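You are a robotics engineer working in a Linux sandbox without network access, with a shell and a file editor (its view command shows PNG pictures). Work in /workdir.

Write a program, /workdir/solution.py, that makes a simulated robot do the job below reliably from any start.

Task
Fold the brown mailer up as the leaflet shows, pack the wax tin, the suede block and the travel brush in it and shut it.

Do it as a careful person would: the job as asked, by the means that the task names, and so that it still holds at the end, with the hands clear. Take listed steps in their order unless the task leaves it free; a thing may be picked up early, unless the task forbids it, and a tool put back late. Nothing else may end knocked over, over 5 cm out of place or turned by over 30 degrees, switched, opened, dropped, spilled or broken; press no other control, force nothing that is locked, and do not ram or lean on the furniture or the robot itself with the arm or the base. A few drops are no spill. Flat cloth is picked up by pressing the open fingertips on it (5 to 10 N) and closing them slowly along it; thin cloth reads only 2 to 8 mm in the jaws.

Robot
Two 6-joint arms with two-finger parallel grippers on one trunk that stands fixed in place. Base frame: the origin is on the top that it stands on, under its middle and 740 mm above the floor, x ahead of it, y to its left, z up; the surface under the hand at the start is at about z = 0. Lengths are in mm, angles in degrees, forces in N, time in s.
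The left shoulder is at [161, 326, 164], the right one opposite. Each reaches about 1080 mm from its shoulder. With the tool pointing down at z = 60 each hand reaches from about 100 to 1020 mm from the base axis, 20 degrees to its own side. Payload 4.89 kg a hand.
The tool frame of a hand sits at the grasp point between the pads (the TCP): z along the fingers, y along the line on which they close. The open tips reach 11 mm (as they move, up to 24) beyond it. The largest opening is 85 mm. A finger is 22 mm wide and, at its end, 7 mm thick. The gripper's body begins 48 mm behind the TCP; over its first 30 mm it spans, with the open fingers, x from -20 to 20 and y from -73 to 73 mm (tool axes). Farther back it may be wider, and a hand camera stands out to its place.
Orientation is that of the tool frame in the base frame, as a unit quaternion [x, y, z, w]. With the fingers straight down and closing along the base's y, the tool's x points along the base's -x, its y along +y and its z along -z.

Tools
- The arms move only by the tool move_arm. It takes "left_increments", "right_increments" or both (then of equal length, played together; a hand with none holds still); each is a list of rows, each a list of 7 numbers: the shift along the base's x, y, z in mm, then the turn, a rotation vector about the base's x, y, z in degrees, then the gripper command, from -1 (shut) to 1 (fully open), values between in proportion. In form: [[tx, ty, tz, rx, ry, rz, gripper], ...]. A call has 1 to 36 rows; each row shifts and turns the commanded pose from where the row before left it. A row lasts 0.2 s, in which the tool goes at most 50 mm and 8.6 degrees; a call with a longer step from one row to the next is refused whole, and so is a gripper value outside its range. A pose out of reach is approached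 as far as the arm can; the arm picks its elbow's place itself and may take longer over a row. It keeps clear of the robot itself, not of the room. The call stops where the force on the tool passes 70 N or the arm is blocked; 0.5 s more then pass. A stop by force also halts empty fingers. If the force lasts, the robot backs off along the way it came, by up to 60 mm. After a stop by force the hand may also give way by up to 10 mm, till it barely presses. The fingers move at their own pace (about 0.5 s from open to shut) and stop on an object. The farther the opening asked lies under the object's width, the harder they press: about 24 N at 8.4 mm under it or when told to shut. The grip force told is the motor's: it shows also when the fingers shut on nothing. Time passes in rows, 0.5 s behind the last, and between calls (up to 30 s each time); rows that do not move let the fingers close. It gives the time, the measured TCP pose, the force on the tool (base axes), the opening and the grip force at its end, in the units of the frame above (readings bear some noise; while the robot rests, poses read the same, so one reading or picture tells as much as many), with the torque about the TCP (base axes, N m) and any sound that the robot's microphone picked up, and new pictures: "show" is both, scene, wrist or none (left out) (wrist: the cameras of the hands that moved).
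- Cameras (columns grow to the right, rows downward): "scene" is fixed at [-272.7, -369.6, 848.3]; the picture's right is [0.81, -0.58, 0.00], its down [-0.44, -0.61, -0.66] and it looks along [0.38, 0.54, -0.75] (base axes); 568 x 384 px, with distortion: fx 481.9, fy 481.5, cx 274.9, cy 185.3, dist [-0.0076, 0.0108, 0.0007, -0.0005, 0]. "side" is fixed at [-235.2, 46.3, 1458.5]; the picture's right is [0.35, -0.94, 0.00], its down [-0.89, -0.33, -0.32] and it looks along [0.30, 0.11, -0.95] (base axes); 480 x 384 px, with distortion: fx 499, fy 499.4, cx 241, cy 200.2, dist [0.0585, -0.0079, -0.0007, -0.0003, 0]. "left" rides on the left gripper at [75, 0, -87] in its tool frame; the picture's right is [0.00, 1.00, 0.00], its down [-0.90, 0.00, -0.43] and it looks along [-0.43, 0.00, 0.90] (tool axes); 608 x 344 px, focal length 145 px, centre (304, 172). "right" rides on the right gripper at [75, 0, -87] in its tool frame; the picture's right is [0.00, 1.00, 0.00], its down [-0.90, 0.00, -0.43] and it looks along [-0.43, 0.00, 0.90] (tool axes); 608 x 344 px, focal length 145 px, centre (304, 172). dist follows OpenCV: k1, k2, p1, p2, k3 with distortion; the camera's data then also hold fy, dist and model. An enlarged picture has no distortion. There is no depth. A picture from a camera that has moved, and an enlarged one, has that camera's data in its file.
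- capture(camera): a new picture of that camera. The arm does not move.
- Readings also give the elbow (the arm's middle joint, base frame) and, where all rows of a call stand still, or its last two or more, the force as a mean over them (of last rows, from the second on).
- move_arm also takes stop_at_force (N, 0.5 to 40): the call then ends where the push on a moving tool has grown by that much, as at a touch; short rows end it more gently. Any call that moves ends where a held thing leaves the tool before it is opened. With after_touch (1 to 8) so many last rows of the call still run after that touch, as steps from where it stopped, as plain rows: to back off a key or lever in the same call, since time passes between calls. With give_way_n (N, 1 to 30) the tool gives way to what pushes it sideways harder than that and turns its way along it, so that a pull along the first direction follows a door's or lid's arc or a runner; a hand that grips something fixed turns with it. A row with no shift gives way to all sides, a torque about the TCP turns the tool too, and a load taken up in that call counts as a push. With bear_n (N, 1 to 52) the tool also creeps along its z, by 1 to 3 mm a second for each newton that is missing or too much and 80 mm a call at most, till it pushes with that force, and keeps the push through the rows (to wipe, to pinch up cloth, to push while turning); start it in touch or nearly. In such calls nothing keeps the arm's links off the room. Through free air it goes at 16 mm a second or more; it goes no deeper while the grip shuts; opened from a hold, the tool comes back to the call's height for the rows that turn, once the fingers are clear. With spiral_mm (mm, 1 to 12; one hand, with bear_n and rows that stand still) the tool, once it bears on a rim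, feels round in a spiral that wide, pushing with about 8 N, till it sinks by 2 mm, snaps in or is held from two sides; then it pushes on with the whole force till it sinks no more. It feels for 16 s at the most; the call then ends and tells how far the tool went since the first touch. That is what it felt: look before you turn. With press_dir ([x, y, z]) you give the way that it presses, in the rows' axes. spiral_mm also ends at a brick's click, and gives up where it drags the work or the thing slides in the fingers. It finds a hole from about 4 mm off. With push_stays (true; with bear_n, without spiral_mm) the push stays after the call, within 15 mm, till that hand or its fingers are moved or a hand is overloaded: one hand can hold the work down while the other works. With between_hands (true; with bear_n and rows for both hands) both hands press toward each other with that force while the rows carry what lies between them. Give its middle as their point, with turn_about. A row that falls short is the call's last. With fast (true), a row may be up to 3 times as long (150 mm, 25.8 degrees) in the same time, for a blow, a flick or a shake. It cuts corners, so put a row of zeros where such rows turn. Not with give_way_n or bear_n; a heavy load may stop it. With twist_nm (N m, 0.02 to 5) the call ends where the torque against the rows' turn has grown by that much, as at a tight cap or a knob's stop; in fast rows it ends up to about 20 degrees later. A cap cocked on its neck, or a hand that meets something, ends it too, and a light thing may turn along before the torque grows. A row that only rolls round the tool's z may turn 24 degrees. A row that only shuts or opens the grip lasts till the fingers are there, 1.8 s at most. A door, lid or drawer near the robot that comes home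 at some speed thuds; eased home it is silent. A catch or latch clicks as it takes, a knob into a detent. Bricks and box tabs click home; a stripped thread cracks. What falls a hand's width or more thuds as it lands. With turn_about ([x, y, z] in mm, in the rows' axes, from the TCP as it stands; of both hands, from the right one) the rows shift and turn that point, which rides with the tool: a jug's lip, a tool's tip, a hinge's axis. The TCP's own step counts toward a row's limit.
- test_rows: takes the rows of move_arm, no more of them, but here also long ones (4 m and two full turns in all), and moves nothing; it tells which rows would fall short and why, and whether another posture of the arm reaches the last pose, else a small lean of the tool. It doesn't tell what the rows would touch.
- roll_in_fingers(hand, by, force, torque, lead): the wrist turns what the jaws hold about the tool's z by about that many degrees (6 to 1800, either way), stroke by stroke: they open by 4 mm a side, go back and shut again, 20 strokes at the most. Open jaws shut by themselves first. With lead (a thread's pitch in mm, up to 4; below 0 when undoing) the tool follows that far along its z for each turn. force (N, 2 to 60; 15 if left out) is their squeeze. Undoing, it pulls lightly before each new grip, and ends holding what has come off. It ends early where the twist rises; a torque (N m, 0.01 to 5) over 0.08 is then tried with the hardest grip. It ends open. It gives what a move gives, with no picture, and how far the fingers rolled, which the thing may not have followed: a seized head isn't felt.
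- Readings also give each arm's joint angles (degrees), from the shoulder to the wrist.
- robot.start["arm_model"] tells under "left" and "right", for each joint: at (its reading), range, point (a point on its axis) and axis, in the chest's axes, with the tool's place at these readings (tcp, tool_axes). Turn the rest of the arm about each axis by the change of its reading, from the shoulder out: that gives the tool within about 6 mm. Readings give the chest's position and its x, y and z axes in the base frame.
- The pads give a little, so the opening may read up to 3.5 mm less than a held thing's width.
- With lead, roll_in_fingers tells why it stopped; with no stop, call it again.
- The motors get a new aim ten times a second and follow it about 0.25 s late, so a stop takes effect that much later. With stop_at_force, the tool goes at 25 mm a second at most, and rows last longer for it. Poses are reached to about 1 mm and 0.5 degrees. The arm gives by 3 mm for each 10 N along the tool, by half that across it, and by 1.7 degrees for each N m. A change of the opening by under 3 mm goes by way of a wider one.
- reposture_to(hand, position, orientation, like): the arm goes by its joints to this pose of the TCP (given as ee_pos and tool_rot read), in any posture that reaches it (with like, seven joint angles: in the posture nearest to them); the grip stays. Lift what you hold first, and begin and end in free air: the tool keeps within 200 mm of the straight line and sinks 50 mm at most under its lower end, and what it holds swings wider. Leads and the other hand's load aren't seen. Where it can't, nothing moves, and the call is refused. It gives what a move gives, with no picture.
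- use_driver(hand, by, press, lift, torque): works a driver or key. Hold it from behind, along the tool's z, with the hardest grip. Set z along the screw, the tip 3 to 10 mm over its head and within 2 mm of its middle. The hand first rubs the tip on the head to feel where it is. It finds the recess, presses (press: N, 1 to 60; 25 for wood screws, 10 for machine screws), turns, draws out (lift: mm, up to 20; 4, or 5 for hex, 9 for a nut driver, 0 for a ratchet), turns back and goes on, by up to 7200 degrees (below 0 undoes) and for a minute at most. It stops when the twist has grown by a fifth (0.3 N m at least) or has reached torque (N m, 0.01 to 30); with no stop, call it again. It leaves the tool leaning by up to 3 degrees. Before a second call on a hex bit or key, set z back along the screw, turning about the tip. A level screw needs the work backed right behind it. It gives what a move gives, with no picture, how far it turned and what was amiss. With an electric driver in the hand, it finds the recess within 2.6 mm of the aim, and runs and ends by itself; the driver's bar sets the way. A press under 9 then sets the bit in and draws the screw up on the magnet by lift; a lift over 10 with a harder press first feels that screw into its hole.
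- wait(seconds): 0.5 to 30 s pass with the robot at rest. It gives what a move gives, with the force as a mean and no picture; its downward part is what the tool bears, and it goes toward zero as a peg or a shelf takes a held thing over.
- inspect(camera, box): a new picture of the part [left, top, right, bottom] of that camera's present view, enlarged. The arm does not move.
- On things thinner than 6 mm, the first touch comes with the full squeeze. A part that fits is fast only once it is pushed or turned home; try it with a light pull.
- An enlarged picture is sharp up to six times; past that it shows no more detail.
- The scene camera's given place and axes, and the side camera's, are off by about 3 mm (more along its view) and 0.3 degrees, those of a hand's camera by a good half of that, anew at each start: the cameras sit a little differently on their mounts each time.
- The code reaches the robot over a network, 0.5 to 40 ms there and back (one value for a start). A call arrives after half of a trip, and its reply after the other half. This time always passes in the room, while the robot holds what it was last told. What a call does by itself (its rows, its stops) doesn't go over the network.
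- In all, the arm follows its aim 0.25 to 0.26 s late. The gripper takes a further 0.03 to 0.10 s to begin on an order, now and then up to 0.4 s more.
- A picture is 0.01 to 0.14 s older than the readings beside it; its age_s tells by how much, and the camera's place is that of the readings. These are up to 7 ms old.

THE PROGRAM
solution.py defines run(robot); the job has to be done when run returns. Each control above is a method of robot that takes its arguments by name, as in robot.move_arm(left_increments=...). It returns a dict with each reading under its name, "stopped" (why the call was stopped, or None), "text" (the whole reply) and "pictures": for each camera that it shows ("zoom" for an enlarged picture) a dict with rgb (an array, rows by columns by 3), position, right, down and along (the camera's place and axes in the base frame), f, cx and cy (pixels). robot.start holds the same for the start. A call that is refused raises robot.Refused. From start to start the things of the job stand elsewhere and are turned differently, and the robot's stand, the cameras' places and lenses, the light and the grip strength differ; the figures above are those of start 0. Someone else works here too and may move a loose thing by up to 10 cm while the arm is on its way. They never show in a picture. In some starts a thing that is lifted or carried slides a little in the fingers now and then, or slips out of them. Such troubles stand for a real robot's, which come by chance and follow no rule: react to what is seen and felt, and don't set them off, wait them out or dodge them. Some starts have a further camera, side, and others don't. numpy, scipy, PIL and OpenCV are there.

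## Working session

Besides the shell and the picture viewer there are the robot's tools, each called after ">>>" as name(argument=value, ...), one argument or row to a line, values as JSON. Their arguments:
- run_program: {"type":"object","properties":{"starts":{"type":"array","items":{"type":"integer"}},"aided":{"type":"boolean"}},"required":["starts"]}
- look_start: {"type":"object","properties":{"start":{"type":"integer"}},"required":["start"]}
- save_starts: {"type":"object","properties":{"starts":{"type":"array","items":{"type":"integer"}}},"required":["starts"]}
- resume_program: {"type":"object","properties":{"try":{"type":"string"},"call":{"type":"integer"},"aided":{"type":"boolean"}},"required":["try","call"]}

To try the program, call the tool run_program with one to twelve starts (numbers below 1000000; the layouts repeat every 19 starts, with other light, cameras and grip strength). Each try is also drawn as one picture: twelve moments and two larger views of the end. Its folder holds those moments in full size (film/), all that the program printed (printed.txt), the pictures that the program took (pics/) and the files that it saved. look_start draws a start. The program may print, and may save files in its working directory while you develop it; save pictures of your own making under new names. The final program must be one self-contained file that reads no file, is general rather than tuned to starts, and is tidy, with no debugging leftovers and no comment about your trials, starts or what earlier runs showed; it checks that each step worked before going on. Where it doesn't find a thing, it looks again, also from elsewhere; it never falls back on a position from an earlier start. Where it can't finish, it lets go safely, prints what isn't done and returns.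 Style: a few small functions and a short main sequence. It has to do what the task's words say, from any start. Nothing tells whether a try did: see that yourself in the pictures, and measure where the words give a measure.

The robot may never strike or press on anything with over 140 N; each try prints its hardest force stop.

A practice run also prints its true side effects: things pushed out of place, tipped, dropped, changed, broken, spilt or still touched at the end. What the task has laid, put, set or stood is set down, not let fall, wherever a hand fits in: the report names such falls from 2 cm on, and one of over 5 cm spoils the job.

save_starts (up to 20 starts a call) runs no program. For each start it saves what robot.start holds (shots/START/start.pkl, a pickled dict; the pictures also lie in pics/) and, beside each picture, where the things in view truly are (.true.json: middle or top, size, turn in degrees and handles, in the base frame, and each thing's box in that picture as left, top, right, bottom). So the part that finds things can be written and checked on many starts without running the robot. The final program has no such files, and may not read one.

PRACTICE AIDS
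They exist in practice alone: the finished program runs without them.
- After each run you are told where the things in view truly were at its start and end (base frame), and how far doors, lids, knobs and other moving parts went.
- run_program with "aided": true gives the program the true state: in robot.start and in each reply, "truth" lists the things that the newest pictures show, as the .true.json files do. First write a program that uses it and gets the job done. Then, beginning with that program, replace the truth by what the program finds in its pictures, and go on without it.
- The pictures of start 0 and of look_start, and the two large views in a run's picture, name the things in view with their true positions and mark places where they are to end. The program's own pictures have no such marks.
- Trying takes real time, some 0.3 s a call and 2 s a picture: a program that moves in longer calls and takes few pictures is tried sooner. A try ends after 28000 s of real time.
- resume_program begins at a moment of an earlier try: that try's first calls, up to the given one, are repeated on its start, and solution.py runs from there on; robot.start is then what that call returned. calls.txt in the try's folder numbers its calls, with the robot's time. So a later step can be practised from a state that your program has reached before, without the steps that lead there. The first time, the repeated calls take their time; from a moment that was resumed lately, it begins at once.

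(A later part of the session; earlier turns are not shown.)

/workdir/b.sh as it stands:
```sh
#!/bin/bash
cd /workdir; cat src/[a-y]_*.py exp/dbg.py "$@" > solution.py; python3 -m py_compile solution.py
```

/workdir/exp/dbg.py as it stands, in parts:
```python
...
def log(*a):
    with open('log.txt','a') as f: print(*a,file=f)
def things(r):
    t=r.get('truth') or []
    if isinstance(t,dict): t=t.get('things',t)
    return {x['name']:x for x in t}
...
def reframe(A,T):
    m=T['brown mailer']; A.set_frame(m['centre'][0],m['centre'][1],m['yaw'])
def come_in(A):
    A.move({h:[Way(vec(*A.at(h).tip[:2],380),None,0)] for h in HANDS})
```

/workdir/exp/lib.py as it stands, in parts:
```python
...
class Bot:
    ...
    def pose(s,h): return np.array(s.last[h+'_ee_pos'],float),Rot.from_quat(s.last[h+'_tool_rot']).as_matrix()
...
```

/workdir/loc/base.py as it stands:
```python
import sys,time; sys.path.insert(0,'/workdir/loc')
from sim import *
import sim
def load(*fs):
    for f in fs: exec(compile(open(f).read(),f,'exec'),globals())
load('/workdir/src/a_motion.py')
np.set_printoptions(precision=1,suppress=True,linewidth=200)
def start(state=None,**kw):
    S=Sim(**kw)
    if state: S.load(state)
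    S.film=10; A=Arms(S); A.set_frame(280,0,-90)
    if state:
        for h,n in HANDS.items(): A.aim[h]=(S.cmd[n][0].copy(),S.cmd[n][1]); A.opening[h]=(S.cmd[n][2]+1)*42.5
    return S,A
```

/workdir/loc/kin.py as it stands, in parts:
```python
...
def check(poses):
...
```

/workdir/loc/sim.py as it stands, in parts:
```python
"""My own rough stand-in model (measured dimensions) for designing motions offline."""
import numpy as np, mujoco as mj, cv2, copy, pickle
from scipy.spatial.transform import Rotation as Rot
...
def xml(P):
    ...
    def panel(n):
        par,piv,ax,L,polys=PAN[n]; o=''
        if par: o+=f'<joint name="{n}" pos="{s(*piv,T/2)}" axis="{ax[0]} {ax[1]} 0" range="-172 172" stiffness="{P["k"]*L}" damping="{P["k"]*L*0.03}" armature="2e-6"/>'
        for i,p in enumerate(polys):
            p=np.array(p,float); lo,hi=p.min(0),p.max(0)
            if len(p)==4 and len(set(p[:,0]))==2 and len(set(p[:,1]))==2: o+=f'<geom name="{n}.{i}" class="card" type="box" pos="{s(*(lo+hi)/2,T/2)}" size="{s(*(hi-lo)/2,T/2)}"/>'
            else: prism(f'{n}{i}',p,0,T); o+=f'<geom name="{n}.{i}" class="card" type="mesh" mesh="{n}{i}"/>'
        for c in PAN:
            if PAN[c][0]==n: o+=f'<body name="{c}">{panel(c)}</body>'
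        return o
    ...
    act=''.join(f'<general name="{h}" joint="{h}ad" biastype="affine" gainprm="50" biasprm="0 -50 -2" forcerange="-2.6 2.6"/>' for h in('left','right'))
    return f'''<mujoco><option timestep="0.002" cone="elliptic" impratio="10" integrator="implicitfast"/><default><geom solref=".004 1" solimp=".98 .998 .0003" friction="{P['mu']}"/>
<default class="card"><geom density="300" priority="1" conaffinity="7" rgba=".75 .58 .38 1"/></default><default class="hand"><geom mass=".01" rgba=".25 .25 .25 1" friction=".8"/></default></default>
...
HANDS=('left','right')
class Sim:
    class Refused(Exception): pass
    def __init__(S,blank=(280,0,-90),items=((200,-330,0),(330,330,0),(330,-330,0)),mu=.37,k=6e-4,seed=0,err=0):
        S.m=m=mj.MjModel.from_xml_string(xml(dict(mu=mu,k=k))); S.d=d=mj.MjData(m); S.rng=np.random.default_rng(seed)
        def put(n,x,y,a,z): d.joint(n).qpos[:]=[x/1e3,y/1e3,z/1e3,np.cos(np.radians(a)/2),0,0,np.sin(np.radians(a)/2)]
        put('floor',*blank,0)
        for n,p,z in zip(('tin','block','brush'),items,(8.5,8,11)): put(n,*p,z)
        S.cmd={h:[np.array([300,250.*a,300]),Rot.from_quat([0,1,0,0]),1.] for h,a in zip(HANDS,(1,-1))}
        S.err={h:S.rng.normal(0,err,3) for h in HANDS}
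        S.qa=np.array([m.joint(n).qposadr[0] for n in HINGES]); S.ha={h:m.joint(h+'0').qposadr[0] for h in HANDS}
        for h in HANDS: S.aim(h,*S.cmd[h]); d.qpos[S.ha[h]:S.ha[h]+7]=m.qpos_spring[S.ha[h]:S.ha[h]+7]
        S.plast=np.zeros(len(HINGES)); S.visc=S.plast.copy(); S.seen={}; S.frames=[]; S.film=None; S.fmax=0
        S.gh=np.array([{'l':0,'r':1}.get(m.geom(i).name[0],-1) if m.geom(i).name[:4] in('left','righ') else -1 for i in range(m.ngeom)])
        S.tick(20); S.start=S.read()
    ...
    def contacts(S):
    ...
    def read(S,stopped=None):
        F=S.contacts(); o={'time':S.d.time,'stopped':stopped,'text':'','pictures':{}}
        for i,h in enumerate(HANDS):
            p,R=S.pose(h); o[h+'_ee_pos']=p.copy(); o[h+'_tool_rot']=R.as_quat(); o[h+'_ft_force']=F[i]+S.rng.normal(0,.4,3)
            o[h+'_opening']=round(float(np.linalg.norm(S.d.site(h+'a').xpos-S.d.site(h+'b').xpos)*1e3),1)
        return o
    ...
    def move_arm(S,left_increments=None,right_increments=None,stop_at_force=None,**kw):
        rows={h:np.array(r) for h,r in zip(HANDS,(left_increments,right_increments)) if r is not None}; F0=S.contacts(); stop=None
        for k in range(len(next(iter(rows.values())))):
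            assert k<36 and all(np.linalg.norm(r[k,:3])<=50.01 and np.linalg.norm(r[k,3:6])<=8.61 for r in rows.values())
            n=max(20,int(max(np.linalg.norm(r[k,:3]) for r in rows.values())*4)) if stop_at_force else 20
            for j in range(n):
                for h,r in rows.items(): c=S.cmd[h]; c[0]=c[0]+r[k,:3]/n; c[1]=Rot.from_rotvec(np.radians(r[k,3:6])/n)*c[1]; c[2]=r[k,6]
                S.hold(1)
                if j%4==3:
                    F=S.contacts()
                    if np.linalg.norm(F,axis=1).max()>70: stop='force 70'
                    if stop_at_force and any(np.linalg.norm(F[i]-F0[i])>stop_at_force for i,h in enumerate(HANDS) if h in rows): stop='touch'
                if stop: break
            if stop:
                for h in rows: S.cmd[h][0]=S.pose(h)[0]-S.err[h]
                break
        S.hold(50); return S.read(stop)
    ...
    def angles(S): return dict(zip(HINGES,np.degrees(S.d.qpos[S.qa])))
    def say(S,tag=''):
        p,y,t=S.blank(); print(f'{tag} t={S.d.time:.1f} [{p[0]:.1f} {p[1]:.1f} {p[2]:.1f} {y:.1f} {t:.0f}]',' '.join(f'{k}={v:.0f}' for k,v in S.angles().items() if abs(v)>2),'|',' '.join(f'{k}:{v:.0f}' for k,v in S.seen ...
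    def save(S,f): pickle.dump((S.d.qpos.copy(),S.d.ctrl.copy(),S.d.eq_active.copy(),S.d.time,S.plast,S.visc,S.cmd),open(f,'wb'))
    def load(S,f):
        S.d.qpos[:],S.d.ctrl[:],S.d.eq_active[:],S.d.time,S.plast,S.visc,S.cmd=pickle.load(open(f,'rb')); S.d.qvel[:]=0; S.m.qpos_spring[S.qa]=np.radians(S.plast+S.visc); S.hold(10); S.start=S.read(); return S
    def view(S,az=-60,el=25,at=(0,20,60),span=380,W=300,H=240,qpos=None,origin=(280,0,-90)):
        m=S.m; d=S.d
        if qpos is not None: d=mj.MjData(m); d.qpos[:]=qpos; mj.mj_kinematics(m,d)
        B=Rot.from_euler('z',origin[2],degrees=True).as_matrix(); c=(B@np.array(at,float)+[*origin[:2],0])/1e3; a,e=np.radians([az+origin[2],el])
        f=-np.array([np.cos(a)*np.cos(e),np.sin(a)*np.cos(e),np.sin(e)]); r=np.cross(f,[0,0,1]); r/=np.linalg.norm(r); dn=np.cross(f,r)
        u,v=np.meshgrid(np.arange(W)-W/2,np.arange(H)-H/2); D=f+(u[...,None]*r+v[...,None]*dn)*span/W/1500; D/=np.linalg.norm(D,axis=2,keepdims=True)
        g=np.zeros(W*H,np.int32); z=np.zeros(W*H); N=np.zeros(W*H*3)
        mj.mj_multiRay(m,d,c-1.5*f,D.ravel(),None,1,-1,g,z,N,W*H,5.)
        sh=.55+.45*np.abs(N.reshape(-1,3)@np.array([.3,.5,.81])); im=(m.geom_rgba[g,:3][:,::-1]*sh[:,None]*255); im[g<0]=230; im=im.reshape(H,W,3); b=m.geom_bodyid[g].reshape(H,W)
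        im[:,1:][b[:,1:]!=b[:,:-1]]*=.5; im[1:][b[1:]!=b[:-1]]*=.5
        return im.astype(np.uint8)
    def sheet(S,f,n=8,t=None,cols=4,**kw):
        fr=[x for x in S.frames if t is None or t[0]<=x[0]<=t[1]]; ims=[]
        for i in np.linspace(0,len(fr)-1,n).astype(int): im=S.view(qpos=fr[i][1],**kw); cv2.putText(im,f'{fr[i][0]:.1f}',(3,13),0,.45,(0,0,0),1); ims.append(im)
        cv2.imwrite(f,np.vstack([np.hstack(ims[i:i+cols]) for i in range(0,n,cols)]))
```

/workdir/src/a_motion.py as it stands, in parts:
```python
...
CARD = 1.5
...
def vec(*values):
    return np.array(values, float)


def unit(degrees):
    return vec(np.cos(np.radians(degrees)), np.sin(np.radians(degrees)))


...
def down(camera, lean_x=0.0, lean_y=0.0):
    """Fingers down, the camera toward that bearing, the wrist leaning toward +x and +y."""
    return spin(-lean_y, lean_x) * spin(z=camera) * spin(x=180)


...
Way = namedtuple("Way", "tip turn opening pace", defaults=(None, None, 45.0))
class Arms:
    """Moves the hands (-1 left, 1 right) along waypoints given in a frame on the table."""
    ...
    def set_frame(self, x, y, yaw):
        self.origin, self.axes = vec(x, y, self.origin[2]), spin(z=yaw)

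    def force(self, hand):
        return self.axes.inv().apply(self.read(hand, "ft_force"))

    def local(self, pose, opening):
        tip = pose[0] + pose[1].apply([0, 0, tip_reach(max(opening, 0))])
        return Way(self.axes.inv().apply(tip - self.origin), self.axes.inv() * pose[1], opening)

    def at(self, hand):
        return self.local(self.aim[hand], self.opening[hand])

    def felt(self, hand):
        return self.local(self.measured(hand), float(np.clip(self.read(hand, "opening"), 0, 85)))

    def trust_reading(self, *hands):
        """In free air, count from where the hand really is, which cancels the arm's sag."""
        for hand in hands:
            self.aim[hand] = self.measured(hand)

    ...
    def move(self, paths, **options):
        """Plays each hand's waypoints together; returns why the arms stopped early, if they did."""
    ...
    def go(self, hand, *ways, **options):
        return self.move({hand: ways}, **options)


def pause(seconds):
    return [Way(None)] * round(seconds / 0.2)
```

```bash
cd /workdir/loc; sed -i "s/735-max/718-max/" kin.py; python3 - <<'E'
s=open('sim.py').read()
s=s.replace("import numpy as np, mujoco as mj, cv2, copy, pickle","import numpy as np, mujoco as mj, cv2, copy, pickle, kin")
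s=s.replace('impratio="10"','impratio="10" noslip_iterations="2"')
s=s.replace("S.seen={}; S.frames","S.seen={}; S.clear={}; S.origin=blank; S.frames")
s=s.replace("""            if stop:
                for h in rows""","""            for k_,v in kin.check({a:(S.cmd[h][0],S.cmd[h][1].as_matrix()) for a,h in zip((-1,1),HANDS)}).items(): S.clear[k_]=min(S.clear.get(k_,1e9),v)
            if stop:
                for h in rows""")
s=s.replace("if v>.3)); S.seen={}","if v>.3),*[f'!{k}={v:.0f}' for k,v in S.clear.items() if v<{'w3':5,'elbow':8,'self':55}.get(k[1:],25)]); S.seen={}; S.clear={}")
s=s.replace("qpos=None,origin=(280,0,-90)):\n        m=S.m;","qpos=None):\n        origin=S.origin; m=S.m;").replace("blank=(280,0,-90)","blank=(240,-10,-90)").replace("items=((200,-330,0),(330,330,0),(330,-330,0))","items=((500,-330,0),(600,-330,0),(500,-430,0))")
open('sim.py','w').write(s)
s=open('base.py').read().replace("A.set_frame(280,0,-90)","A.set_frame(*S.origin)").replace("load('/workdir/src/a_motion.py')","load('/workdir/src/a_motion.py','/workdir/src/c_fold.py')")
s=s.replace("    if state:\n        for h,n","    global SIM; SIM=S\n    if state:\n        for h,n")+"def say(A,tag='',cams=None): SIM.say(tag)\n"
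open('base.py','w').write(s)
E
cd ../src; cat > c_fold.py <<'E'
HINGE_Y, WALL, LID, TUCK = 48.7, 61.7, 94.9, 56.2
FINGER = 11.0


def press(arms, hand, xy, turn, newtons=32.0):
    """Pins the card under the shut fingertips."""
    low = min(turn.apply([[x, y, 0] for x in (-FINGER, FINGER) for y in (-7, 7)])[:, 2])
    arms.go(hand, Way(vec(*xy, 10 - low), turn, 0))
    arms.trust_reading(hand)
    arms.go(hand, Way(vec(*xy, CARD - low), turn, pace=8), Way(vec(*xy, CARD - low - newtons / 3), pace=5))
    missing = newtons - arms.force(hand)[2]
    if abs(missing) > 5:
        arms.go(hand, Way(arms.at(hand).tip - [0, 0, missing / 3]))


def swing(hinge, out, radius, angles, back, up, pace):
    """Fingertip waypoints round a crease that lies on the table."""
    return [Way(vec(*(hinge + out * (radius * unit(a)[0] + back)), up + radius * unit(a)[1]), pace=pace) for a in angles]


def catch_edge(arms, hand, hinge, out, length, turn):
    """Sets the fingers' side against a flat flap's edge; returns the waypoints that start it upward."""
    beside = hinge + out * (length + FINGER + 6)
    arms.go(hand, Way(vec(*beside, 8), turn, 0))
    arms.trust_reading(hand)
    arms.go(hand, Way(vec(*beside, -1.8), turn, pace=6), Way(vec(*(beside - 8.5 * out), -1.8), pace=4))
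    edge = (arms.felt(hand).tip[:2] - hinge) @ out - length
    return swing(hinge, out, length, range(4, 33, 4), edge - 2.5, -1.8, 6)


def chain(wall, lid, hand_angle, stretch=0.0, **rest):
    """The pinch on the tuck flap that gives the back wall and the lid's crease these angles."""
    y, z = vec(HINGE_Y, CARD / 2) + WALL * unit(wall) + (LID + stretch) * unit(wall + lid) + 28 * unit(hand_angle)
    return Way(vec(30, y, z), down(0, 0, 90 - hand_angle), **rest)


def along(way, distance, **changes):
    """The waypoint moved along its own fingers."""
    return way._replace(tip=way.tip + way.turn.apply([0, 0, distance]), **changes)


def blend(*corners, steps=4):
    """Evenly spaced values between tuples of angles."""
    return [np.add(a, np.subtract(b, a) * k / steps) for a, b in zip(corners, corners[1:]) for k in range(1, steps + 1)]


def grab_tuck(arms):
    hinge, out = vec(30, HINGE_Y + WALL + LID), vec(0, 1)
    press(arms, -1, (15, 135), down(180, -10, -25)); say(arms, 'press')
    arms.go(1, *catch_edge(arms, 1, hinge, out, TUCK, down(90)), Way(vec(30, hinge[1] + 6, 25), pace=10)); say(arms, 'tuck')
    grip = chain(0, 0, 58, opening=34)
    arms.go(1, Way(vec(30, 262, 35), pace=25), Way(vec(30, 270, 70)), along(grip, -42))
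    arms.trust_reading(1)
    arms.go(1, grip._replace(pace=15), Way(None, opening=0), *pause(0.4)); say(arms, 'pinch')
    arms.go(-1, Way(vec(15, 135, 40)))


def fold_back_wall(arms):
    press(arms, -1, (-45, -30), down(-90, -15, -15)); say(arms, 'press')
    ways = lambda *corners: [chain(*angles, pace=25) for angles in blend(*corners)]
    arms.go(1, *ways((0, 0, 58, 0), (30, 0, 65, 2), (95, 0, 110, 4))); say(arms, 'A')
    arms.go(1, *ways((95, 0, 110, 4), (60, 0, 78, 3), (28, 0, 56, 2.5))); say(arms, 'B')
    arms.go(1, *ways((28, 0, 56, 2.5), (60, -50, 60, 0))); say(arms, 'C')
    arms.go(1, *ways((60, -50, 60, 0), (110, -70, 75, 0), (174, -80, 112, 0))); say(arms, 'D')
    arms.go(1, *ways((174, -80, 112, 0), (90, -38, 90, 0))); say(arms, 'E')
    arms.go(1, Way(None, opening=40), along(arms.at(1), -45, opening=40)); say(arms, 'free')
    arms.go(-1, Way(vec(-45, -30, 20)))


def fold_front_wall(arms):
    hinge, out = vec(66, -HINGE_Y), vec(0, -1)
    press(arms, -1, (-35, 28), down(-90, -18, -3))
    arms.go(1, Way(vec(120, 0, 190), None, 0), Way(vec(66, -110, 90), down(-90)))
    start = catch_edge(arms, 1, hinge, out, 61.3, down(-90))
    arms.go(1, *start, *swing(hinge, out, 45, (*range(45, 171, 15), 173), FINGER, CARD, 12)); say(arms, 'front')
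    arms.go(1, *swing(hinge, out, 45, (150, 120, 90, 70), 16, 5, 25), Way(vec(66, -95, 90))); say(arms, 'free')
E
cd ../loc; cat > o5.py <<'E'
from base import *
S,A=start(); A.move({-1:[Way(vec(-50,135,150),down(180,-10,-25),0)],1:[Way(vec(150,200,200),down(0),0),Way(vec(30,279,60),down(90))]}); S.say()
grab_tuck(A); fold_back_wall(A); fold_front_wall(A); S.save('s2.pk'); S.sheet('v.png',az=-15,el=20,at=(0,50,90),span=480,n=8,t=(26,99))
E
python3 o5.py
```

```text
 t=5.5 [240.0 -10.0 -0.0 -90.0 0]  | 
press t=8.3 [240.0 -10.0 0.0 -90.0 0]  | L.pad>lid:31
tuck t=12.9 [238.5 -9.6 0.0 -90.0 0] tuck=37 | L.pad>lid:79 R.pad>table:4 R.pad>tuck:3
pinch t=17.9 [238.9 -9.6 -0.0 -90.1 0] tuck=16 | L.pad>lid:38 R.pad>tuck:3
press t=23.0 [238.9 -9.6 0.0 -90.1 0] tuck=16 | L.pad>lid:31 L.pad>floor:31
A t=26.3 [238.9 -9.6 0.0 -90.1 0] tuck=16 | L.pad>floor:32
B t=29.2 [238.8 -9.6 0.0 -90.1 0] tuck=16 | L.pad>floor:32
C t=30.5 [238.8 -9.6 0.0 -90.1 0] tuck=16 | L.pad>floor:32
D t=33.4 [238.8 -9.7 0.0 -90.1 0] tuck=16 | L.pad>floor:32
E t=35.5 [238.8 -9.7 0.0 -90.1 0] tuck=16 | L.pad>floor:32
free t=36.4 [238.8 -9.7 0.0 -90.1 0] tuck=16 | L.pad>floor:32
front t=49.9 [239.1 -9.9 -0.0 -89.7 0] front=10 tuck=16 | L.pad>floor:36 R.pad>table:6 R.pad>front:4
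free t=51.6 [239.1 -9.9 -0.0 -89.7 0] front=10 tuck=16 | L.pad>floor:31
```

```bash
cd /workdir/loc; cat > o6.py <<'E'
from base import *
for ns in(2,0):
    S,A=start(); S.m.opt.noslip_iterations=ns
    A.move({-1:[Way(vec(15,135,50),down(180,-10,-25),0)],1:[Way(vec(150,200,200),down(0),0),Way(vec(30,279,60),down(90))]})
    hinge, out = vec(30, HINGE_Y + WALL + LID), vec(0, 1)
    press(A, -1, (15, 135), down(180, -10, -25))
    w=catch_edge(A, 1, hinge, out, TUCK, down(90)); print(A.force(1),A.felt(1).tip)
    tk=S.tick
    def tick(n=1):
        tk(n)
        if round(S.d.time*100)%15==0:
            p,R=S.pose('right'); tip=A.local((p,R),0).tip; a=S.angles()['tuck']
            print(f'{a:.0f}:dz={TUCK*np.sin(np.radians(a))+.75-.75*np.cos(np.radians(a))-tip[2]:.1f},F={S.contacts()[1][0]:.1f}',end=' ')
    S.tick=tick; A.go(1,*w,Way(vec(30, hinge[1] + 6, 25), pace=10)); print()
E
python3 o6.py
```

```text
[0.6 6.  6.4] [ 30.  272.5   0.1]
0:dz=-0.1,F=5.4 2:dz=-0.1,F=5.6 5:dz=-0.1,F=5.8 8:dz=-0.1,F=6.1 11:dz=-0.1,F=6.4 14:dz=-0.1,F=6.6 17:dz=-0.1,F=6.7 20:dz=-0.0,F=6.9 24:dz=0.1,F=6.7 28:dz=1.2,F=6.0 33:dz=3.0,F=3.9 39:dz=7.5,F=0.0 49:dz=15.1,F=1.7 56:dz=20.0,F=1.6 63:dz=23.6,F=1.7 70:dz=26.8,F=1.4 76:dz=29.1,F=1.4 83:dz=30.8,F=1.4 91:dz=31.7,F=3.1 95:dz=31.5,F=2.9 95:dz=31.5,F=2.9 95:dz=31.5,F=2.9 
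[0.5 6.  6.4] [ 30.  272.5   0.1]
0:dz=-0.1,F=5.4 2:dz=-0.1,F=5.6 5:dz=-0.1,F=5.8 8:dz=-0.1,F=6.0 11:dz=-0.1,F=6.3 14:dz=-0.1,F=6.4 17:dz=-0.1,F=6.5 20:dz=-0.1,F=6.7 24:dz=0.0,F=6.6 28:dz=1.5,F=4.3 32:dz=2.1,F=2.9 38:dz=7.1,F=3.0 47:dz=13.8,F=2.0 55:dz=19.0,F=2.0 62:dz=23.2,F=1.8 69:dz=26.6,F=1.1 75:dz=28.9,F=1.4 83:dz=30.8,F=1.3 88:dz=31.6,F=1.5 92:dz=31.7,F=2.9 93:dz=31.7,F=2.9 93:dz=31.7,F=2.9 
```

```bash
cd /workdir/loc; sed -i 's/impratio="10" noslip_iterations="2"/impratio="60"/' sim.py; python3 - <<'E'
s=open('/workdir/src/c_fold.py').read()
a=s.index("def swing"); b=s.index("def chain")
s=s[:a]+'''def swing(hinge, out, radius, angles, back, up, pace):
    """Fingertip waypoints round a crease that lies on the table."""
    return [Way(vec(*(hinge + out * (radius * unit(a)[0] + back)), up + radius * unit(a)[1]), pace=pace) for a in angles]


def catch_edge(arms, hand, hinge, out, length, turn):
    """Creases a flat flap up by its edge with the fingers' side; returns the waypoints that get under it."""
    beside = hinge + out * (length + FINGER + 6)
    arms.go(hand, Way(vec(*beside, 8), turn, 0))
    arms.trust_reading(hand)
    arms.go(hand, Way(vec(*beside, -1.8), turn, pace=6), Way(vec(*(beside - 8.5 * out), -1.8), pace=4))
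    edge = (arms.felt(hand).tip[:2] - hinge) @ out - length; say(arms, 'catch', ())
    arms.go(hand, *swing(hinge, out, length - 2.5, (3, 7, 12, *range(18, 61, 7)), edge, -0.8, 8)); say(arms, 'up')
    again = swing(hinge, out, length, range(18, 44, 5), edge - 2.5, 3 - length * unit(18)[1], 8)
    return [Way(vec(*beside, 0.75 * length)), Way(vec(*beside, 3), pace=25), *again]


'''+s[b:]
open('/workdir/src/c_fold.py','w').write(s)
E
python3 o5.py
```

```text
 t=5.5 [240.0 -10.0 -0.0 -90.0 0]  | 
press t=8.3 [240.0 -10.0 0.0 -90.0 0]  | L.pad>lid:31
catch t=10.7 [240.0 -10.0 0.0 -90.0 0]  | L.pad>lid:31 R.pad>table:4 R.pad>tuck:1
up t=13.2 [240.0 -10.0 0.0 -90.0 0] tuck=59 | R.pad>table:3 L.pad>lid:31 R.pad>tuck:5
tuck t=16.3 [238.6 -9.6 0.1 -90.1 0] tuck=73 | L.pad>lid:78 R.pad>tuck:5
pinch t=21.5 [238.6 -9.6 0.1 -90.1 0] tuck=35 | L.pad>lid:47 R.pad>tuck:10 R.finger>tuck:0
press t=26.6 [238.6 -9.6 0.0 -90.1 0] tuck=35 | L.pad>lid:31 L.pad>floor:32
A t=29.9 [238.6 -9.6 0.0 -90.1 0] tuck=36 | L.pad>floor:32
B t=32.8 [238.6 -9.6 0.0 -90.1 0] tuck=36 | L.pad>floor:32
C t=34.1 [238.6 -9.6 0.0 -90.1 0] tuck=36 | L.pad>floor:32
D t=37.0 [238.6 -9.6 0.0 -90.1 0] tuck=36 | L.pad>floor:32
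E t=39.1 [238.6 -9.6 0.0 -90.1 0] tuck=36 | L.pad>floor:32
free t=40.0 [238.6 -9.6 0.0 -90.1 0] tuck=36 | L.pad>floor:31
catch t=49.2 [238.6 -9.6 -0.0 -90.1 0] tuck=36 | L.pad>floor:31 R.pad>table:4 R.pad>front:1
up t=51.7 [239.1 -9.5 -0.0 -89.8 0] front=61 tuck=36 | R.pad>table:3 L.pad>floor:37 R.pad>front:4
front t=56.4 [239.1 -9.4 -0.0 -89.8 0] front=170 tuck=36 feR=-71 feL=-71 | L.pad>floor:40 R.pad>front:4
free t=58.1 [239.2 -9.4 -0.0 -89.7 0] front=94 tuck=36 feR=-34 feL=-34 | L.pad>floor:38 R.pad>front:3
```

```bash
cd /workdir/loc; sed -i 's/impratio="60"/impratio="10"/; s/armature="2e-6"/armature="6e-5"/' sim.py; python3 - <<'E'
s=open('sim.py').read()
s=s.replace("S.d=d=mj.MjData(m); S.rng","m.dof_armature[:6]=[.08]*3+[3e-4]*3; mj.mj_setConst(m,mj.MjData(m)); S.d=d=mj.MjData(m); S.rng")
open('sim.py','w').write(s)
E
python3 o5.py
```

```text
 t=5.5 [240.0 -10.0 -0.0 -90.0 0]  | 
press t=8.3 [240.0 -10.0 0.1 -90.0 0]  | L.pad>lid:31
catch t=10.7 [240.0 -10.0 0.0 -90.0 0]  | L.pad>lid:31 R.pad>table:5 R.pad>tuck:2
up t=13.2 [239.9 -10.0 0.1 -90.0 0] tuck=62 | R.pad>table:3 L.pad>lid:31 R.pad>tuck:3
tuck t=16.7 [239.9 -9.9 0.0 -90.0 0] tuck=100 | L.pad>lid:31 R.pad>tuck:1
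pinch t=22.1 [239.9 -9.9 0.1 -90.0 0] tuck=58 | L.pad>lid:31 R.pad>tuck:11
press t=27.2 [239.9 -9.9 0.0 -90.0 0] tuck=58 | L.pad>lid:31 R.pad>tuck:10 L.pad>floor:32
A t=30.5 [239.9 -9.9 1.5 -90.0 2] back=88 lid=8 tuck=12 | L.pad>floor:33 R.pad>tuck:11
B t=33.4 [240.0 -9.9 0.0 -90.0 0] back=31 lid=-5 tuck=30 | L.pad>floor:32 R.pad>tuck:10
C t=34.7 [240.0 -9.9 0.0 -90.0 0] back=60 lid=-50 tuck=51 | L.pad>floor:32 R.pad>tuck:10
D t=37.6 [235.1 -12.4 -0.0 -93.6 0] back=168 lid=-82 tuck=26 beR=-71 beL=-71 | L.pad>floor:55 R.pad>tuck:31 L.box>tuck:19
E t=39.7 [239.9 -9.9 0.0 -90.3 0] back=90 lid=-38 tuck=38 beR=-35 beL=-35 | L.pad>floor:42 L.box>tuck:17 R.pad>tuck:28
free t=40.6 [239.9 -9.9 0.0 -90.3 0] back=91 lid=-47 tuck=41 beR=-35 beL=-35 | L.pad>floor:32 R.pad>tuck:11
catch t=49.8 [240.0 -9.9 -0.0 -90.2 0] back=91 lid=-47 tuck=41 beR=-35 beL=-35 | L.pad>floor:32 R.pad>table:4 R.pad>front:2
up t=52.3 [240.3 -9.9 -0.0 -90.1 0] front=61 back=91 lid=-47 tuck=41 beR=-35 beL=-35 | R.pad>table:3 L.pad>floor:34 R.pad>front:5
front t=57.0 [240.3 -9.9 -0.0 -90.1 0] front=170 back=91 lid=-47 tuck=41 feR=-76 beR=-35 feL=-76 beL=-35 | L.pad>floor:31 R.pad>front:6
free t=58.7 [240.3 -9.9 -0.0 -90.1 0] front=94 back=91 lid=-47 tuck=41 feR=-37 beR=-35 feL=-37 beL=-35 | L.pad>floor:31 R.pad>front:4
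```

```bash
cd /workdir; sed -i 's/press(arms, -1, (-45, -30), down(-90, -15, -15))/press(arms, -1, (-62, -30), down(-90, -15, -15))/; s/(174, -80, 112, 0)/(174, -84, 96, 0)/g; s/Way(vec(-45, -30, 20))/Way(vec(-62, -30, 20))/' src/c_fold.py; python3 loc/o5.py | grep -E '^(D|E|press)'
cat > exp/f1.py <<'E'
def run(robot):
    A=Arms(robot); reframe(A,things(robot.start))
    come_in(A)
    A.move({-1:[Way(vec(-100,100,380),down(180)),Way(vec(15,135,60),down(180,-10,-25))],1:[Way(vec(150,200,380),down(0)),Way(vec(30,279,60),down(90))]})
    grab_tuck(A)
    A.set_frame(240,-10,-90); A.move({1:[chain(0,0,58,pace=20)],-1:[Way(vec(-62,-30,50),down(-90,-15,-15))]}); say(A,'drag')
    fold_back_wall(A); fold_front_wall(A)
    for c in('left','right'): robot.capture(camera=c)
E
./b.sh exp/f1.py
```

```text
press t=8.3 [240.0 -10.0 0.1 -90.0 0]  | L.pad>lid:31
press t=27.2 [239.9 -9.9 0.0 -90.0 0] tuck=58 | L.pad>lid:31 R.pad>tuck:10 L.pad>floor:32
D t=37.6 [240.0 -9.9 -0.0 -90.0 0] back=173 lid=-83 tuck=6 beR=-85 beL=-85 | L.pad>floor:32 R.pad>tuck:11
E t=39.7 [240.0 -9.9 0.0 -90.0 0] back=92 lid=-41 tuck=39 beR=-42 beL=-42 | L.pad>floor:32 R.pad>tuck:10
```

>>> run_program(
  starts=[10],
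  aided=true,
)

```text
start 10: the program ran to its end; ended at 65 s after 63 calls; force stops 1, the hardest at 70 N; side effects: care box is still touched; picture: runs/013_start10/film.png
truly, at the start (base frame, mm): brown mailer middle [200.0, 42.0, 1.0], turned -90.0 degrees; wax tin middle [120.0, -162.0, 9.0], turned -101.0 degrees; brown mailer inside top [204.0, 42.0, 2.0], turned -90.0 degrees; suede block middle [181.0, 374.0, 8.0], turned 127.0 degrees; travel brush middle [28.0, -180.0, 11.0], turned -127.0 degrees; mailer leaflet middle [475.0, 472.0, 133.0], turned -90.0 degrees; brown mailer right lid wing middle [358.0, -58.0, 1.0], turned to 0.0 degrees (shut 90.0, open 0.0); brown mailer tuck flap middle [433.0, 42.0, 1.0], turned to -0.0 degrees (shut 90.0, open 0.0); brown mailer left lid wing middle [358.0, 143.0, 1.0], turned to 0.0 degrees (shut 90.0, open 0.0); brown mailer lid middle [358.0, 42.0, 1.0], turned to -0.0 degrees (shut 90.0, open 0.0); brown mailer right back ear middle [277.0, -62.0, 1.0], turned to 0.0 degrees (shut 90.0, open 0.0); brown mailer left back ear middle [278.0, 147.0, 1.0], turned to 0.0 degrees (shut 90.0, open 0.0); brown mailer back wall middle [279.0, 42.0, 1.0], turned to -0.0 degrees (shut 90.0, open 0.0)
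truly, at the end (base frame, mm): brown mailer middle [242.0, -9.0, 1.0], turned -89.0 degrees; wax tin middle [120.0, -162.0, 9.0], turned -101.0 degrees; brown mailer inside top [246.0, -9.0, 2.0], turned -89.0 degrees; suede block middle [181.0, 374.0, 8.0], turned 127.0 degrees; travel brush middle [28.0, -180.0, 11.0], turned -127.0 degrees; brown mailer back wall middle [295.0, -9.0, 32.0], turned to 81.6 degrees (shut 90.0, open 0.0); brown mailer left back ear middle [306.0, 92.0, 28.0], turned to -35.1 degrees (shut 90.0, open 0.0); brown mailer left outer wall middle [241.0, 108.0, 1.0], turned to 0.1 degrees (shut 90.0, open 0.0); brown mailer lid middle [333.0, -8.0, 96.0], turned to -36.4 degrees (shut 90.0, open 0.0); brown mailer left lid wing middle [332.0, 92.0, 96.0], turned to 0.3 degrees (shut 90.0, open 0.0); brown mailer left wall top middle [241.0, 141.0, 1.0], turned to -0.0 degrees (shut 90.0, open 0.0); brown mailer front wall middle [163.0, -10.0, 2.0], turned to 1.2 degrees (shut 90.0, open 0.0); brown mailer right front ear middle [165.0, -114.0, 2.0], turned to 0.2 degrees (shut 90.0, open 0.0); brown mailer left front ear middle [163.0, 95.0, 2.0], turned to 0.2 degrees (shut 90.0, open 0.0); brown mailer left inner wall middle [241.0, 174.0, 1.0], turned to -0.0 degrees (shut 90.0, open 0.0); brown mailer right back ear middle [308.0, -109.0, 28.0], turned to -35.2 degrees (shut 90.0, open 0.0)
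truly, parts that move: brown mailer right lid wing turns from 90 (shut) to 0 (open) degrees: 0 at the start, 0 to 0.3 on the way, 0.3 at the end; brown mailer tuck flap turns from 90 (shut) to 0 (open) degrees: -0 at the start, -0 to 100.6 on the way, 37.6 at the end; brown mailer left lid wing turns from 90 (shut) to 0 (open) degrees: 0 at the start, 0 to 0.3 on the way, 0.3 at the end; brown mailer lid turns from 90 (shut) to 0 (open) degrees: -0 at the start, -74.5 to 6 on the way, -36.4 at the end; brown mailer right back ear turns from 90 (shut) to 0 (open) degrees: 0 at the start, -74.9 to 0.3 on the way, -35.2 at the end; brown mailer left back ear turns from 90 (shut) to 0 (open) degrees: 0 at the start, -74.9 to 0.3 on the way, -35.1 at the end; brown mailer back wall turns from 90 (shut) to 0 (open) degrees: -0 at the start, -0.1 to 165.2 on the way, 81.6 at the end; brown mailer right outer wall turns from 90 (shut) to 0 (open) degrees: -0 at the start, -0 to 0.2 on the way, 0 at the end
```

```bash
cd /workdir; cat $(ls -d runs/*|tail -1)/log.txt
```

```text
press t=9.9 [200 42 1 -90 0]  |l F[-1.  -2.5 29.8] e[ 1.6  1.6 10.9]
catch t=12.5  |l F[-1.8 -2.9 30.3] e[ 1.6  1.6 10.9] |r F[-0.4  5.6  0.9] e[-0.6  2.8  1.8]
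up t=15.0 [200 42 1 -90 0] tuck=59 |l F[-0.4 -2.6 29.7] e[ 1.6  1.6 10.9] |r F[-1.7  4.2  4.6] e[-0.4  2.5  3.3]
tuck t=18.6 [200 42 1 -90 0] tuck=101 |l F[-1.5 -2.4 28.9] e[ 1.7  1.7 10.9] |r F[0.4 2.4 0.4] e[-0.8  1.1  0.4]
pinch t=25.5 [200 42 1 -90 0] tuck=58 |l F[-2.6 -2.6 29.6] e[ 1.8  1.7 10.9] |r F[-0.9 -1.3 -1.1] e[ 1.  -0.9 -0.9] o2.1
drag t=29.4 [242 -10 1 -90 0] tuck=58 |r F[0.7 1.1 2.5] e[ 0.6  0.9 -0.8] o2.1
press t=31.8 [242 -10 1 -90 0] tuck=58 |l F[-3.7 -2.4 27.7] e[-0.   0.7  8.6] |r F[-1.4 -0.2  3.5] e[ 0.6  1.2 -0.7] o2.1
A t=35.1 [242 -10 4 -90 3] tuck=12 front=4 lid=6 back=88 |l F[-2.8 -2.3 29.6] e[0.5 0.9 8.9] |r F[-3.6  1.  -0.8] e[1.7 1.  0.9] o2.1
B t=38.2 [243 -10 1 -90 0] tuck=27 back=29 |l F[-2.  -1.5 27.6] e[0.8 1.3 8.7] |r F[-0.7 -2.8 -1.3] e[ 1.  -0.9  0.4] o2.1
C t=39.5 [241 -10 1 -90 0] tuck=48 lid=-42 back=55 |l F[-4.6 -4.7 30.7] e[ 0.4 -0.2  8.5] |r F[2.8 3.5 1.9] e[1.8 3.8 2. ] o2.1
D t=42.6 [242 -10 1 -90 0] tuck=6 beL=-75 lid=-74 back=165 beR=-75 |l F[-5.  -3.9 29.5] e[ 0.5 -0.   8.5] |r F[ 9.5 -0.9 24.2] e[1.1 1.2 9. ] o2.1
E t=44.9 [242 -10 1 -90 0] tuck=38 lid=-38 beL=-36 back=90 beR=-36 |l F[-3.9 -2.9 28.7] e[0.5 0.2 8.5] o2.1
free t=45.9 [242 -10 1 -90 0] tuck=38 beL=-36 back=82 lid=-36 beR=-36 |l F[-5.2 -3.5 29.7] e[0.6 0.3 8.6] o40.0
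catch t=55.7  |l F[-1.2  0.3  4.5] e[ 0.3  1.5 11.5] STOP stopped in row 4 (right hand): the force on the tool passed its limit at 70 N (the readings are from after the stop); the commanded pose is now the measured one
up t=58.2 [242 -9 1 -90 0] back=82 beL=-35 lid=-36 beR=-35 tuck=38 |l F[-0.8  0.9  3.7] e[ 0.3  1.5 11.5]
front t=62.9 [242 -9 1 -89 0] back=82 beL=-35 beR=-35 lid=-36 |l F[-0.5  1.1  5.8] e[ 0.3  1.4 11.5]
free t=64.7 [242 -9 1 -89 0] back=82 beL=-35 lid=-36 beR=-35 tuck=38 |l F[-0.1  0.6  3.7] e[ 0.3  1.4 11.5]
```

```bash
cd /workdir/runs/013_start10; tail -22 calls.txt | tr '\n' ';'; ls pics | tail -12 | tr '\n' ' '; ls film; cat printed.txt | tail -3
```

```text
42 44.9 s capture;43 45.9 s move_arm;44 45.9 s capture;45 45.9 s capture;46 46.7 s move_arm;47 47.6 s move_arm;48 49.1 s move_arm;49 49.9 s move_arm;50 53.6 s move_arm;51 54.5 s move_arm;52 55.7 s move_arm;53 58.2 s move_arm;54 58.3 s capture;55 58.3 s capture;56 62.9 s move_arm;57 62.9 s capture;58 62.9 s capture;59 64.7 s move_arm;60 64.7 s capture;61 64.7 s capture;62 64.8 s capture;63 64.8 s capture;061_scene.json 061_scene.png 062_side.json 062_side.png 064_scene.json 064_scene.png 065_side.json 065_side.png 066_left.json 066_left.png 067_right.json 067_right.png 00_0s.png
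01_10s.png
02_15s.png
03_19s.png
04_25s.png
05_32s.png
06_38s.png
07_43s.png
08_46s.png
09_54s.png
10_63s.png
11_65s.png
```

View /workdir/runs/013_start10/film.png

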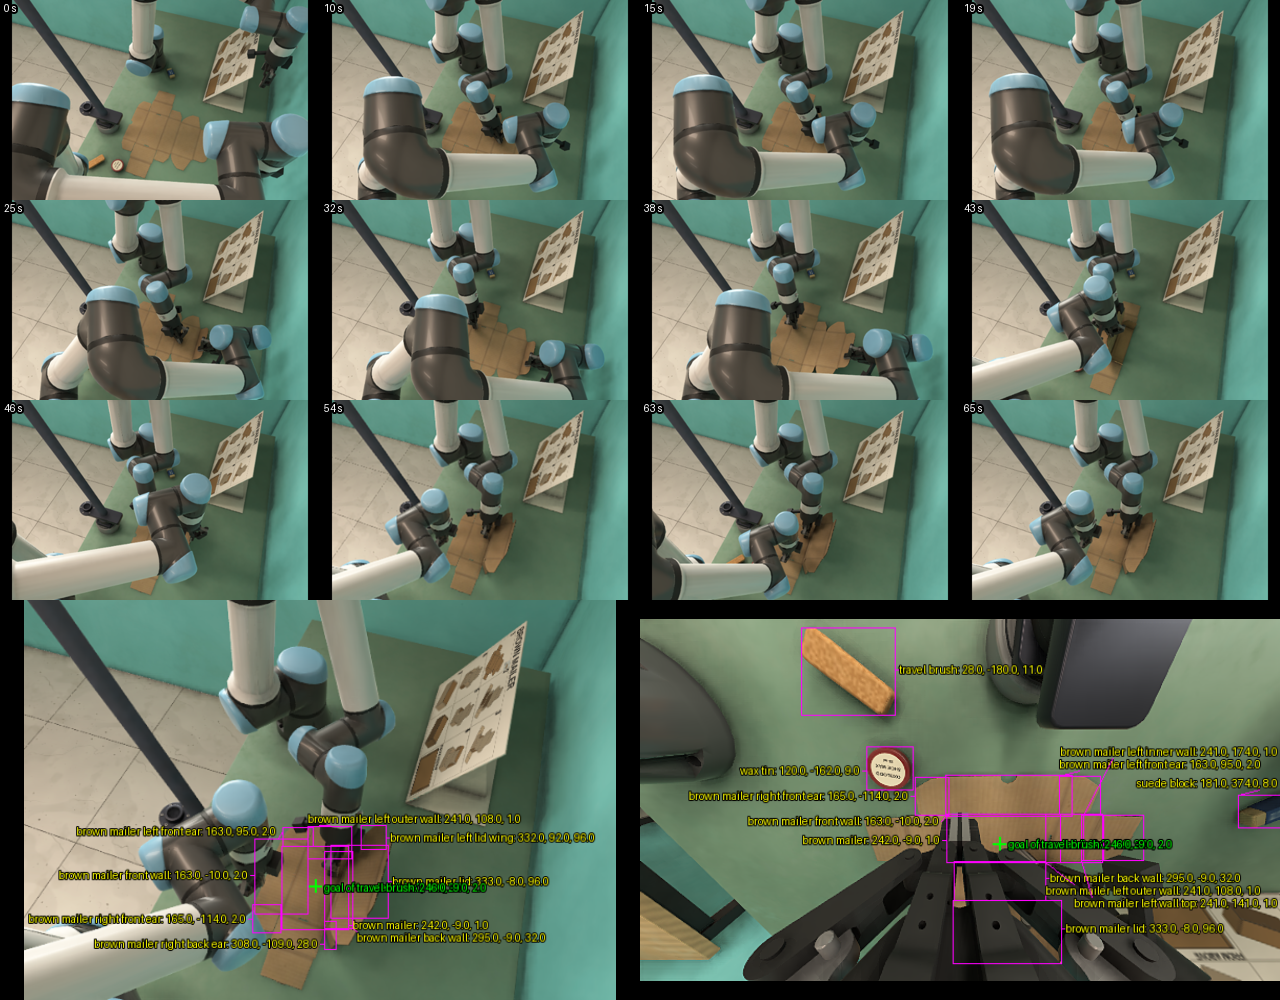

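```bash
cd /workdir; cat > exp/f2.py <<'E'
def run(robot):
    A=Arms(robot); A.set_frame(240,-10,-90); A.opening={-1:0,1:0}
    p=A.at(1).tip.copy(); log(p)
    def st(tag): log(tag,'cmd',A.at(1).tip,'is',A.felt(1).tip,'F',A.force(1),str(A.reading['stopped'])[:60],[l[:200] for l in A.reading['text'].split('\n') if 'short' in l or 'ound' in l])
    for z in(3,1,0,-1,-2,-3):
        A.go(1,Way(vec(*p[:2],z),pace=3)); st('down')
    for d in(2,4,6,8,10,12):
        A.go(1,Way(vec(p[0],p[1]+d,-3),pace=3)); st('in')
    for pace in(6,6,10,3):
        A.go(1,Way(p,pace=10)); A.trust_reading(1)
        A.go(1,Way(vec(*p[:2],-1.8),pace=pace),Way(vec(p[0],p[1]+5,-1.8),pace=4)); st(f'pace {pace}')
E
./b.sh exp/f2.py
```

```text
(no output)
```

>>> resume_program(
  try="runs/013_start10",
  call=51,
  aided=true,
)

```text
start 10: the program ran to its end; ended at 73 s after 20 calls; force stops 1, the hardest at 70 N; side effects: care box is still touched; picture: runs/014_start10/film.png
truly, at the start (base frame, mm): brown mailer middle [200.0, 42.0, 1.0], turned -90.0 degrees; wax tin middle [120.0, -162.0, 9.0], turned -101.0 degrees; brown mailer inside top [204.0, 42.0, 2.0], turned -90.0 degrees; suede block middle [181.0, 374.0, 8.0], turned 127.0 degrees; travel brush middle [28.0, -180.0, 11.0], turned -127.0 degrees; mailer leaflet middle [475.0, 472.0, 133.0], turned -90.0 degrees; brown mailer right lid wing middle [358.0, -58.0, 1.0], turned to 0.0 degrees (shut 90.0, open 0.0); brown mailer tuck flap middle [433.0, 42.0, 1.0], turned to -0.0 degrees (shut 90.0, open 0.0); brown mailer left lid wing middle [358.0, 143.0, 1.0], turned to 0.0 degrees (shut 90.0, open 0.0); brown mailer lid middle [358.0, 42.0, 1.0], turned to -0.0 degrees (shut 90.0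, open 0.0); brown mailer right back ear middle [277.0, -62.0, 1.0], turned to 0.0 degrees (shut 90.0, open 0.0); brown mailer left back ear middle [278.0, 147.0, 1.0], turned to 0.0 degrees (shut 90.0, open 0.0); brown mailer back wall middle [279.0, 42.0, 1.0], turned to -0.0 degrees (shut 90.0, open 0.0)
truly, at the end (base frame, mm): brown mailer middle [242.0, -12.0, 1.0], turned -89.0 degrees; wax tin middle [120.0, -162.0, 9.0], turned -101.0 degrees; brown mailer inside top [246.0, -11.0, 2.0], turned -89.0 degrees; suede block middle [181.0, 374.0, 8.0], turned 127.0 degrees; travel brush middle [28.0, -180.0, 11.0], turned -127.0 degrees; brown mailer back wall middle [295.0, -11.0, 32.0], turned to 81.7 degrees (shut 90.0, open 0.0); brown mailer right front ear middle [166.0, -117.0, 2.0], turned to 0.2 degrees (shut 90.0, open 0.0); brown mailer left back ear middle [305.0, 90.0, 28.0], turned to -35.2 degrees (shut 90.0, open 0.0); brown mailer front wall middle [163.0, -13.0, 2.0], turned to 1.1 degrees (shut 90.0, open 0.0); brown mailer left outer wall middle [240.0, 105.0, 1.0], turned to 0.1 degrees (shut 90.0, open 0.0); brown mailer lid middle [333.0, -10.0, 96.0], turned to -36.5 degrees (shut 90.0, open 0.0); brown mailer left lid wing middle [332.0, 90.0, 96.0], turned to 0.3 degrees (shut 90.0, open 0.0); brown mailer left wall top middle [240.0, 139.0, 1.0], turned to -0.0 degrees (shut 90.0, open 0.0); brown mailer left front ear middle [163.0, 92.0, 2.0], turned to 0.3 degrees (shut 90.0, open 0.0); brown mailer right outer wall middle [244.0, -129.0, 1.0], turned to 0.1 degrees (shut 90.0, open 0.0); brown mailer left inner wall middle [239.0, 171.0, 1.0], turned to -0.0 degrees (shut 90.0, open 0.0)
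truly, parts that move: brown mailer right lid wing turns from 90 (shut) to 0 (open) degrees: 0 at the start, 0 to 0.3 on the way, 0.3 at the end; brown mailer tuck flap turns from 90 (shut) to 0 (open) degrees: -0 at the start, -0 to 101 on the way, 38 at the end; brown mailer left lid wing turns from 90 (shut) to 0 (open) degrees: 0 at the start, 0 to 0.3 on the way, 0.3 at the end; brown mailer lid turns from 90 (shut) to 0 (open) degrees: -0 at the start, -75.5 to 5.9 on the way, -36.5 at the end; brown mailer right back ear turns from 90 (shut) to 0 (open) degrees: 0 at the start, -36 to 0.3 on the way, -35.9 at the end; brown mailer left back ear turns from 90 (shut) to 0 (open) degrees: 0 at the start, -75.5 to 0.3 on the way, -35.2 at the end; brown mailer back wall turns from 90 (shut) to 0 (open) degrees: -0 at the start, -0.1 to 165.4 on the way, 81.7 at the end; brown mailer right outer wall turns from 90 (shut) to 0 (open) degrees: -0 at the start, -0 to 0.1 on the way, 0.1 at the end
```

```bash
cd /workdir; cat $(ls -d runs/*|tail -1)/log.txt
```

```text
[  66.7 -127.     8.3]
down cmd [  66.7 -127.     3. ] is [  66.8 -126.9    3.1] F [ 0.   0.  -0.7] None []
down cmd [  66.7 -127.     1. ] is [  67.  -127.7    1.1] F [-0.4  0.8 -0.3] None []
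down cmd [  66.7 -127.     0. ] is [  67.2 -127.8    0. ] F [-0.3 -0.7  0.1] None []
down cmd [  66.7 -127.    -1. ] is [  65.9 -128.1   -0.3] F [-0.3  0.7  0.6] None []
down cmd [  66.7 -127.    -2. ] is [  66.  -128.1   -0.4] F [ 0.6 -1.1  3.6] None []
down cmd [  66.7 -127.    -3. ] is [  66.  -128.1   -0.4] F [ 2.  -0.7 10.7] None []
in cmd [  66.7 -125.    -3. ] is [  66.5 -127.4   -0.4] F [ 1.  -6.5  9.4] None []
in cmd [  66.7 -123.    -3. ] is [  66.7 -124.5   -0.3] F [ 1.1 -3.4 10.1] None []
in cmd [  66.7 -121.    -3. ] is [  66.8 -121.8   -0.4] F [ 2.8 -1.2 10.3] None []
in cmd [  66.7 -119.    -3. ] is [  66.6 -120.3   -0.3] F [ 2.1 -2.3  7.5] None []
in cmd [  66.7 -117.    -3. ] is [  66.8 -118.8   -0.2] F [ 2.7 -4.8  7.9] None []
in cmd [  66.7 -115.    -3. ] is [  66.9 -118.6   -0.1] F [  1.5 -10.5   9.6] None []
pace 6 cmd [  66.7 -122.    -1.8] is [  65.9 -121.7   -0.3] F [ 0.8 -0.8  4.3] None []
pace 6 cmd [  66.7 -122.    -1.8] is [  67.3 -121.7   -0.5] F [ 2.4 -2.   6.4] None []
pace 10 cmd [  66.1 -126.3   -0.1] is [  66.1 -126.3   -0.2] F [-0.2 -0.6  0.8] stopped in row 4 (right hand): the force on the tool passed  []
pace 3 cmd [  66.7 -122.    -1.8] is [  66.8 -122.2   -0.4] F [0.  0.  2.4] None []
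```

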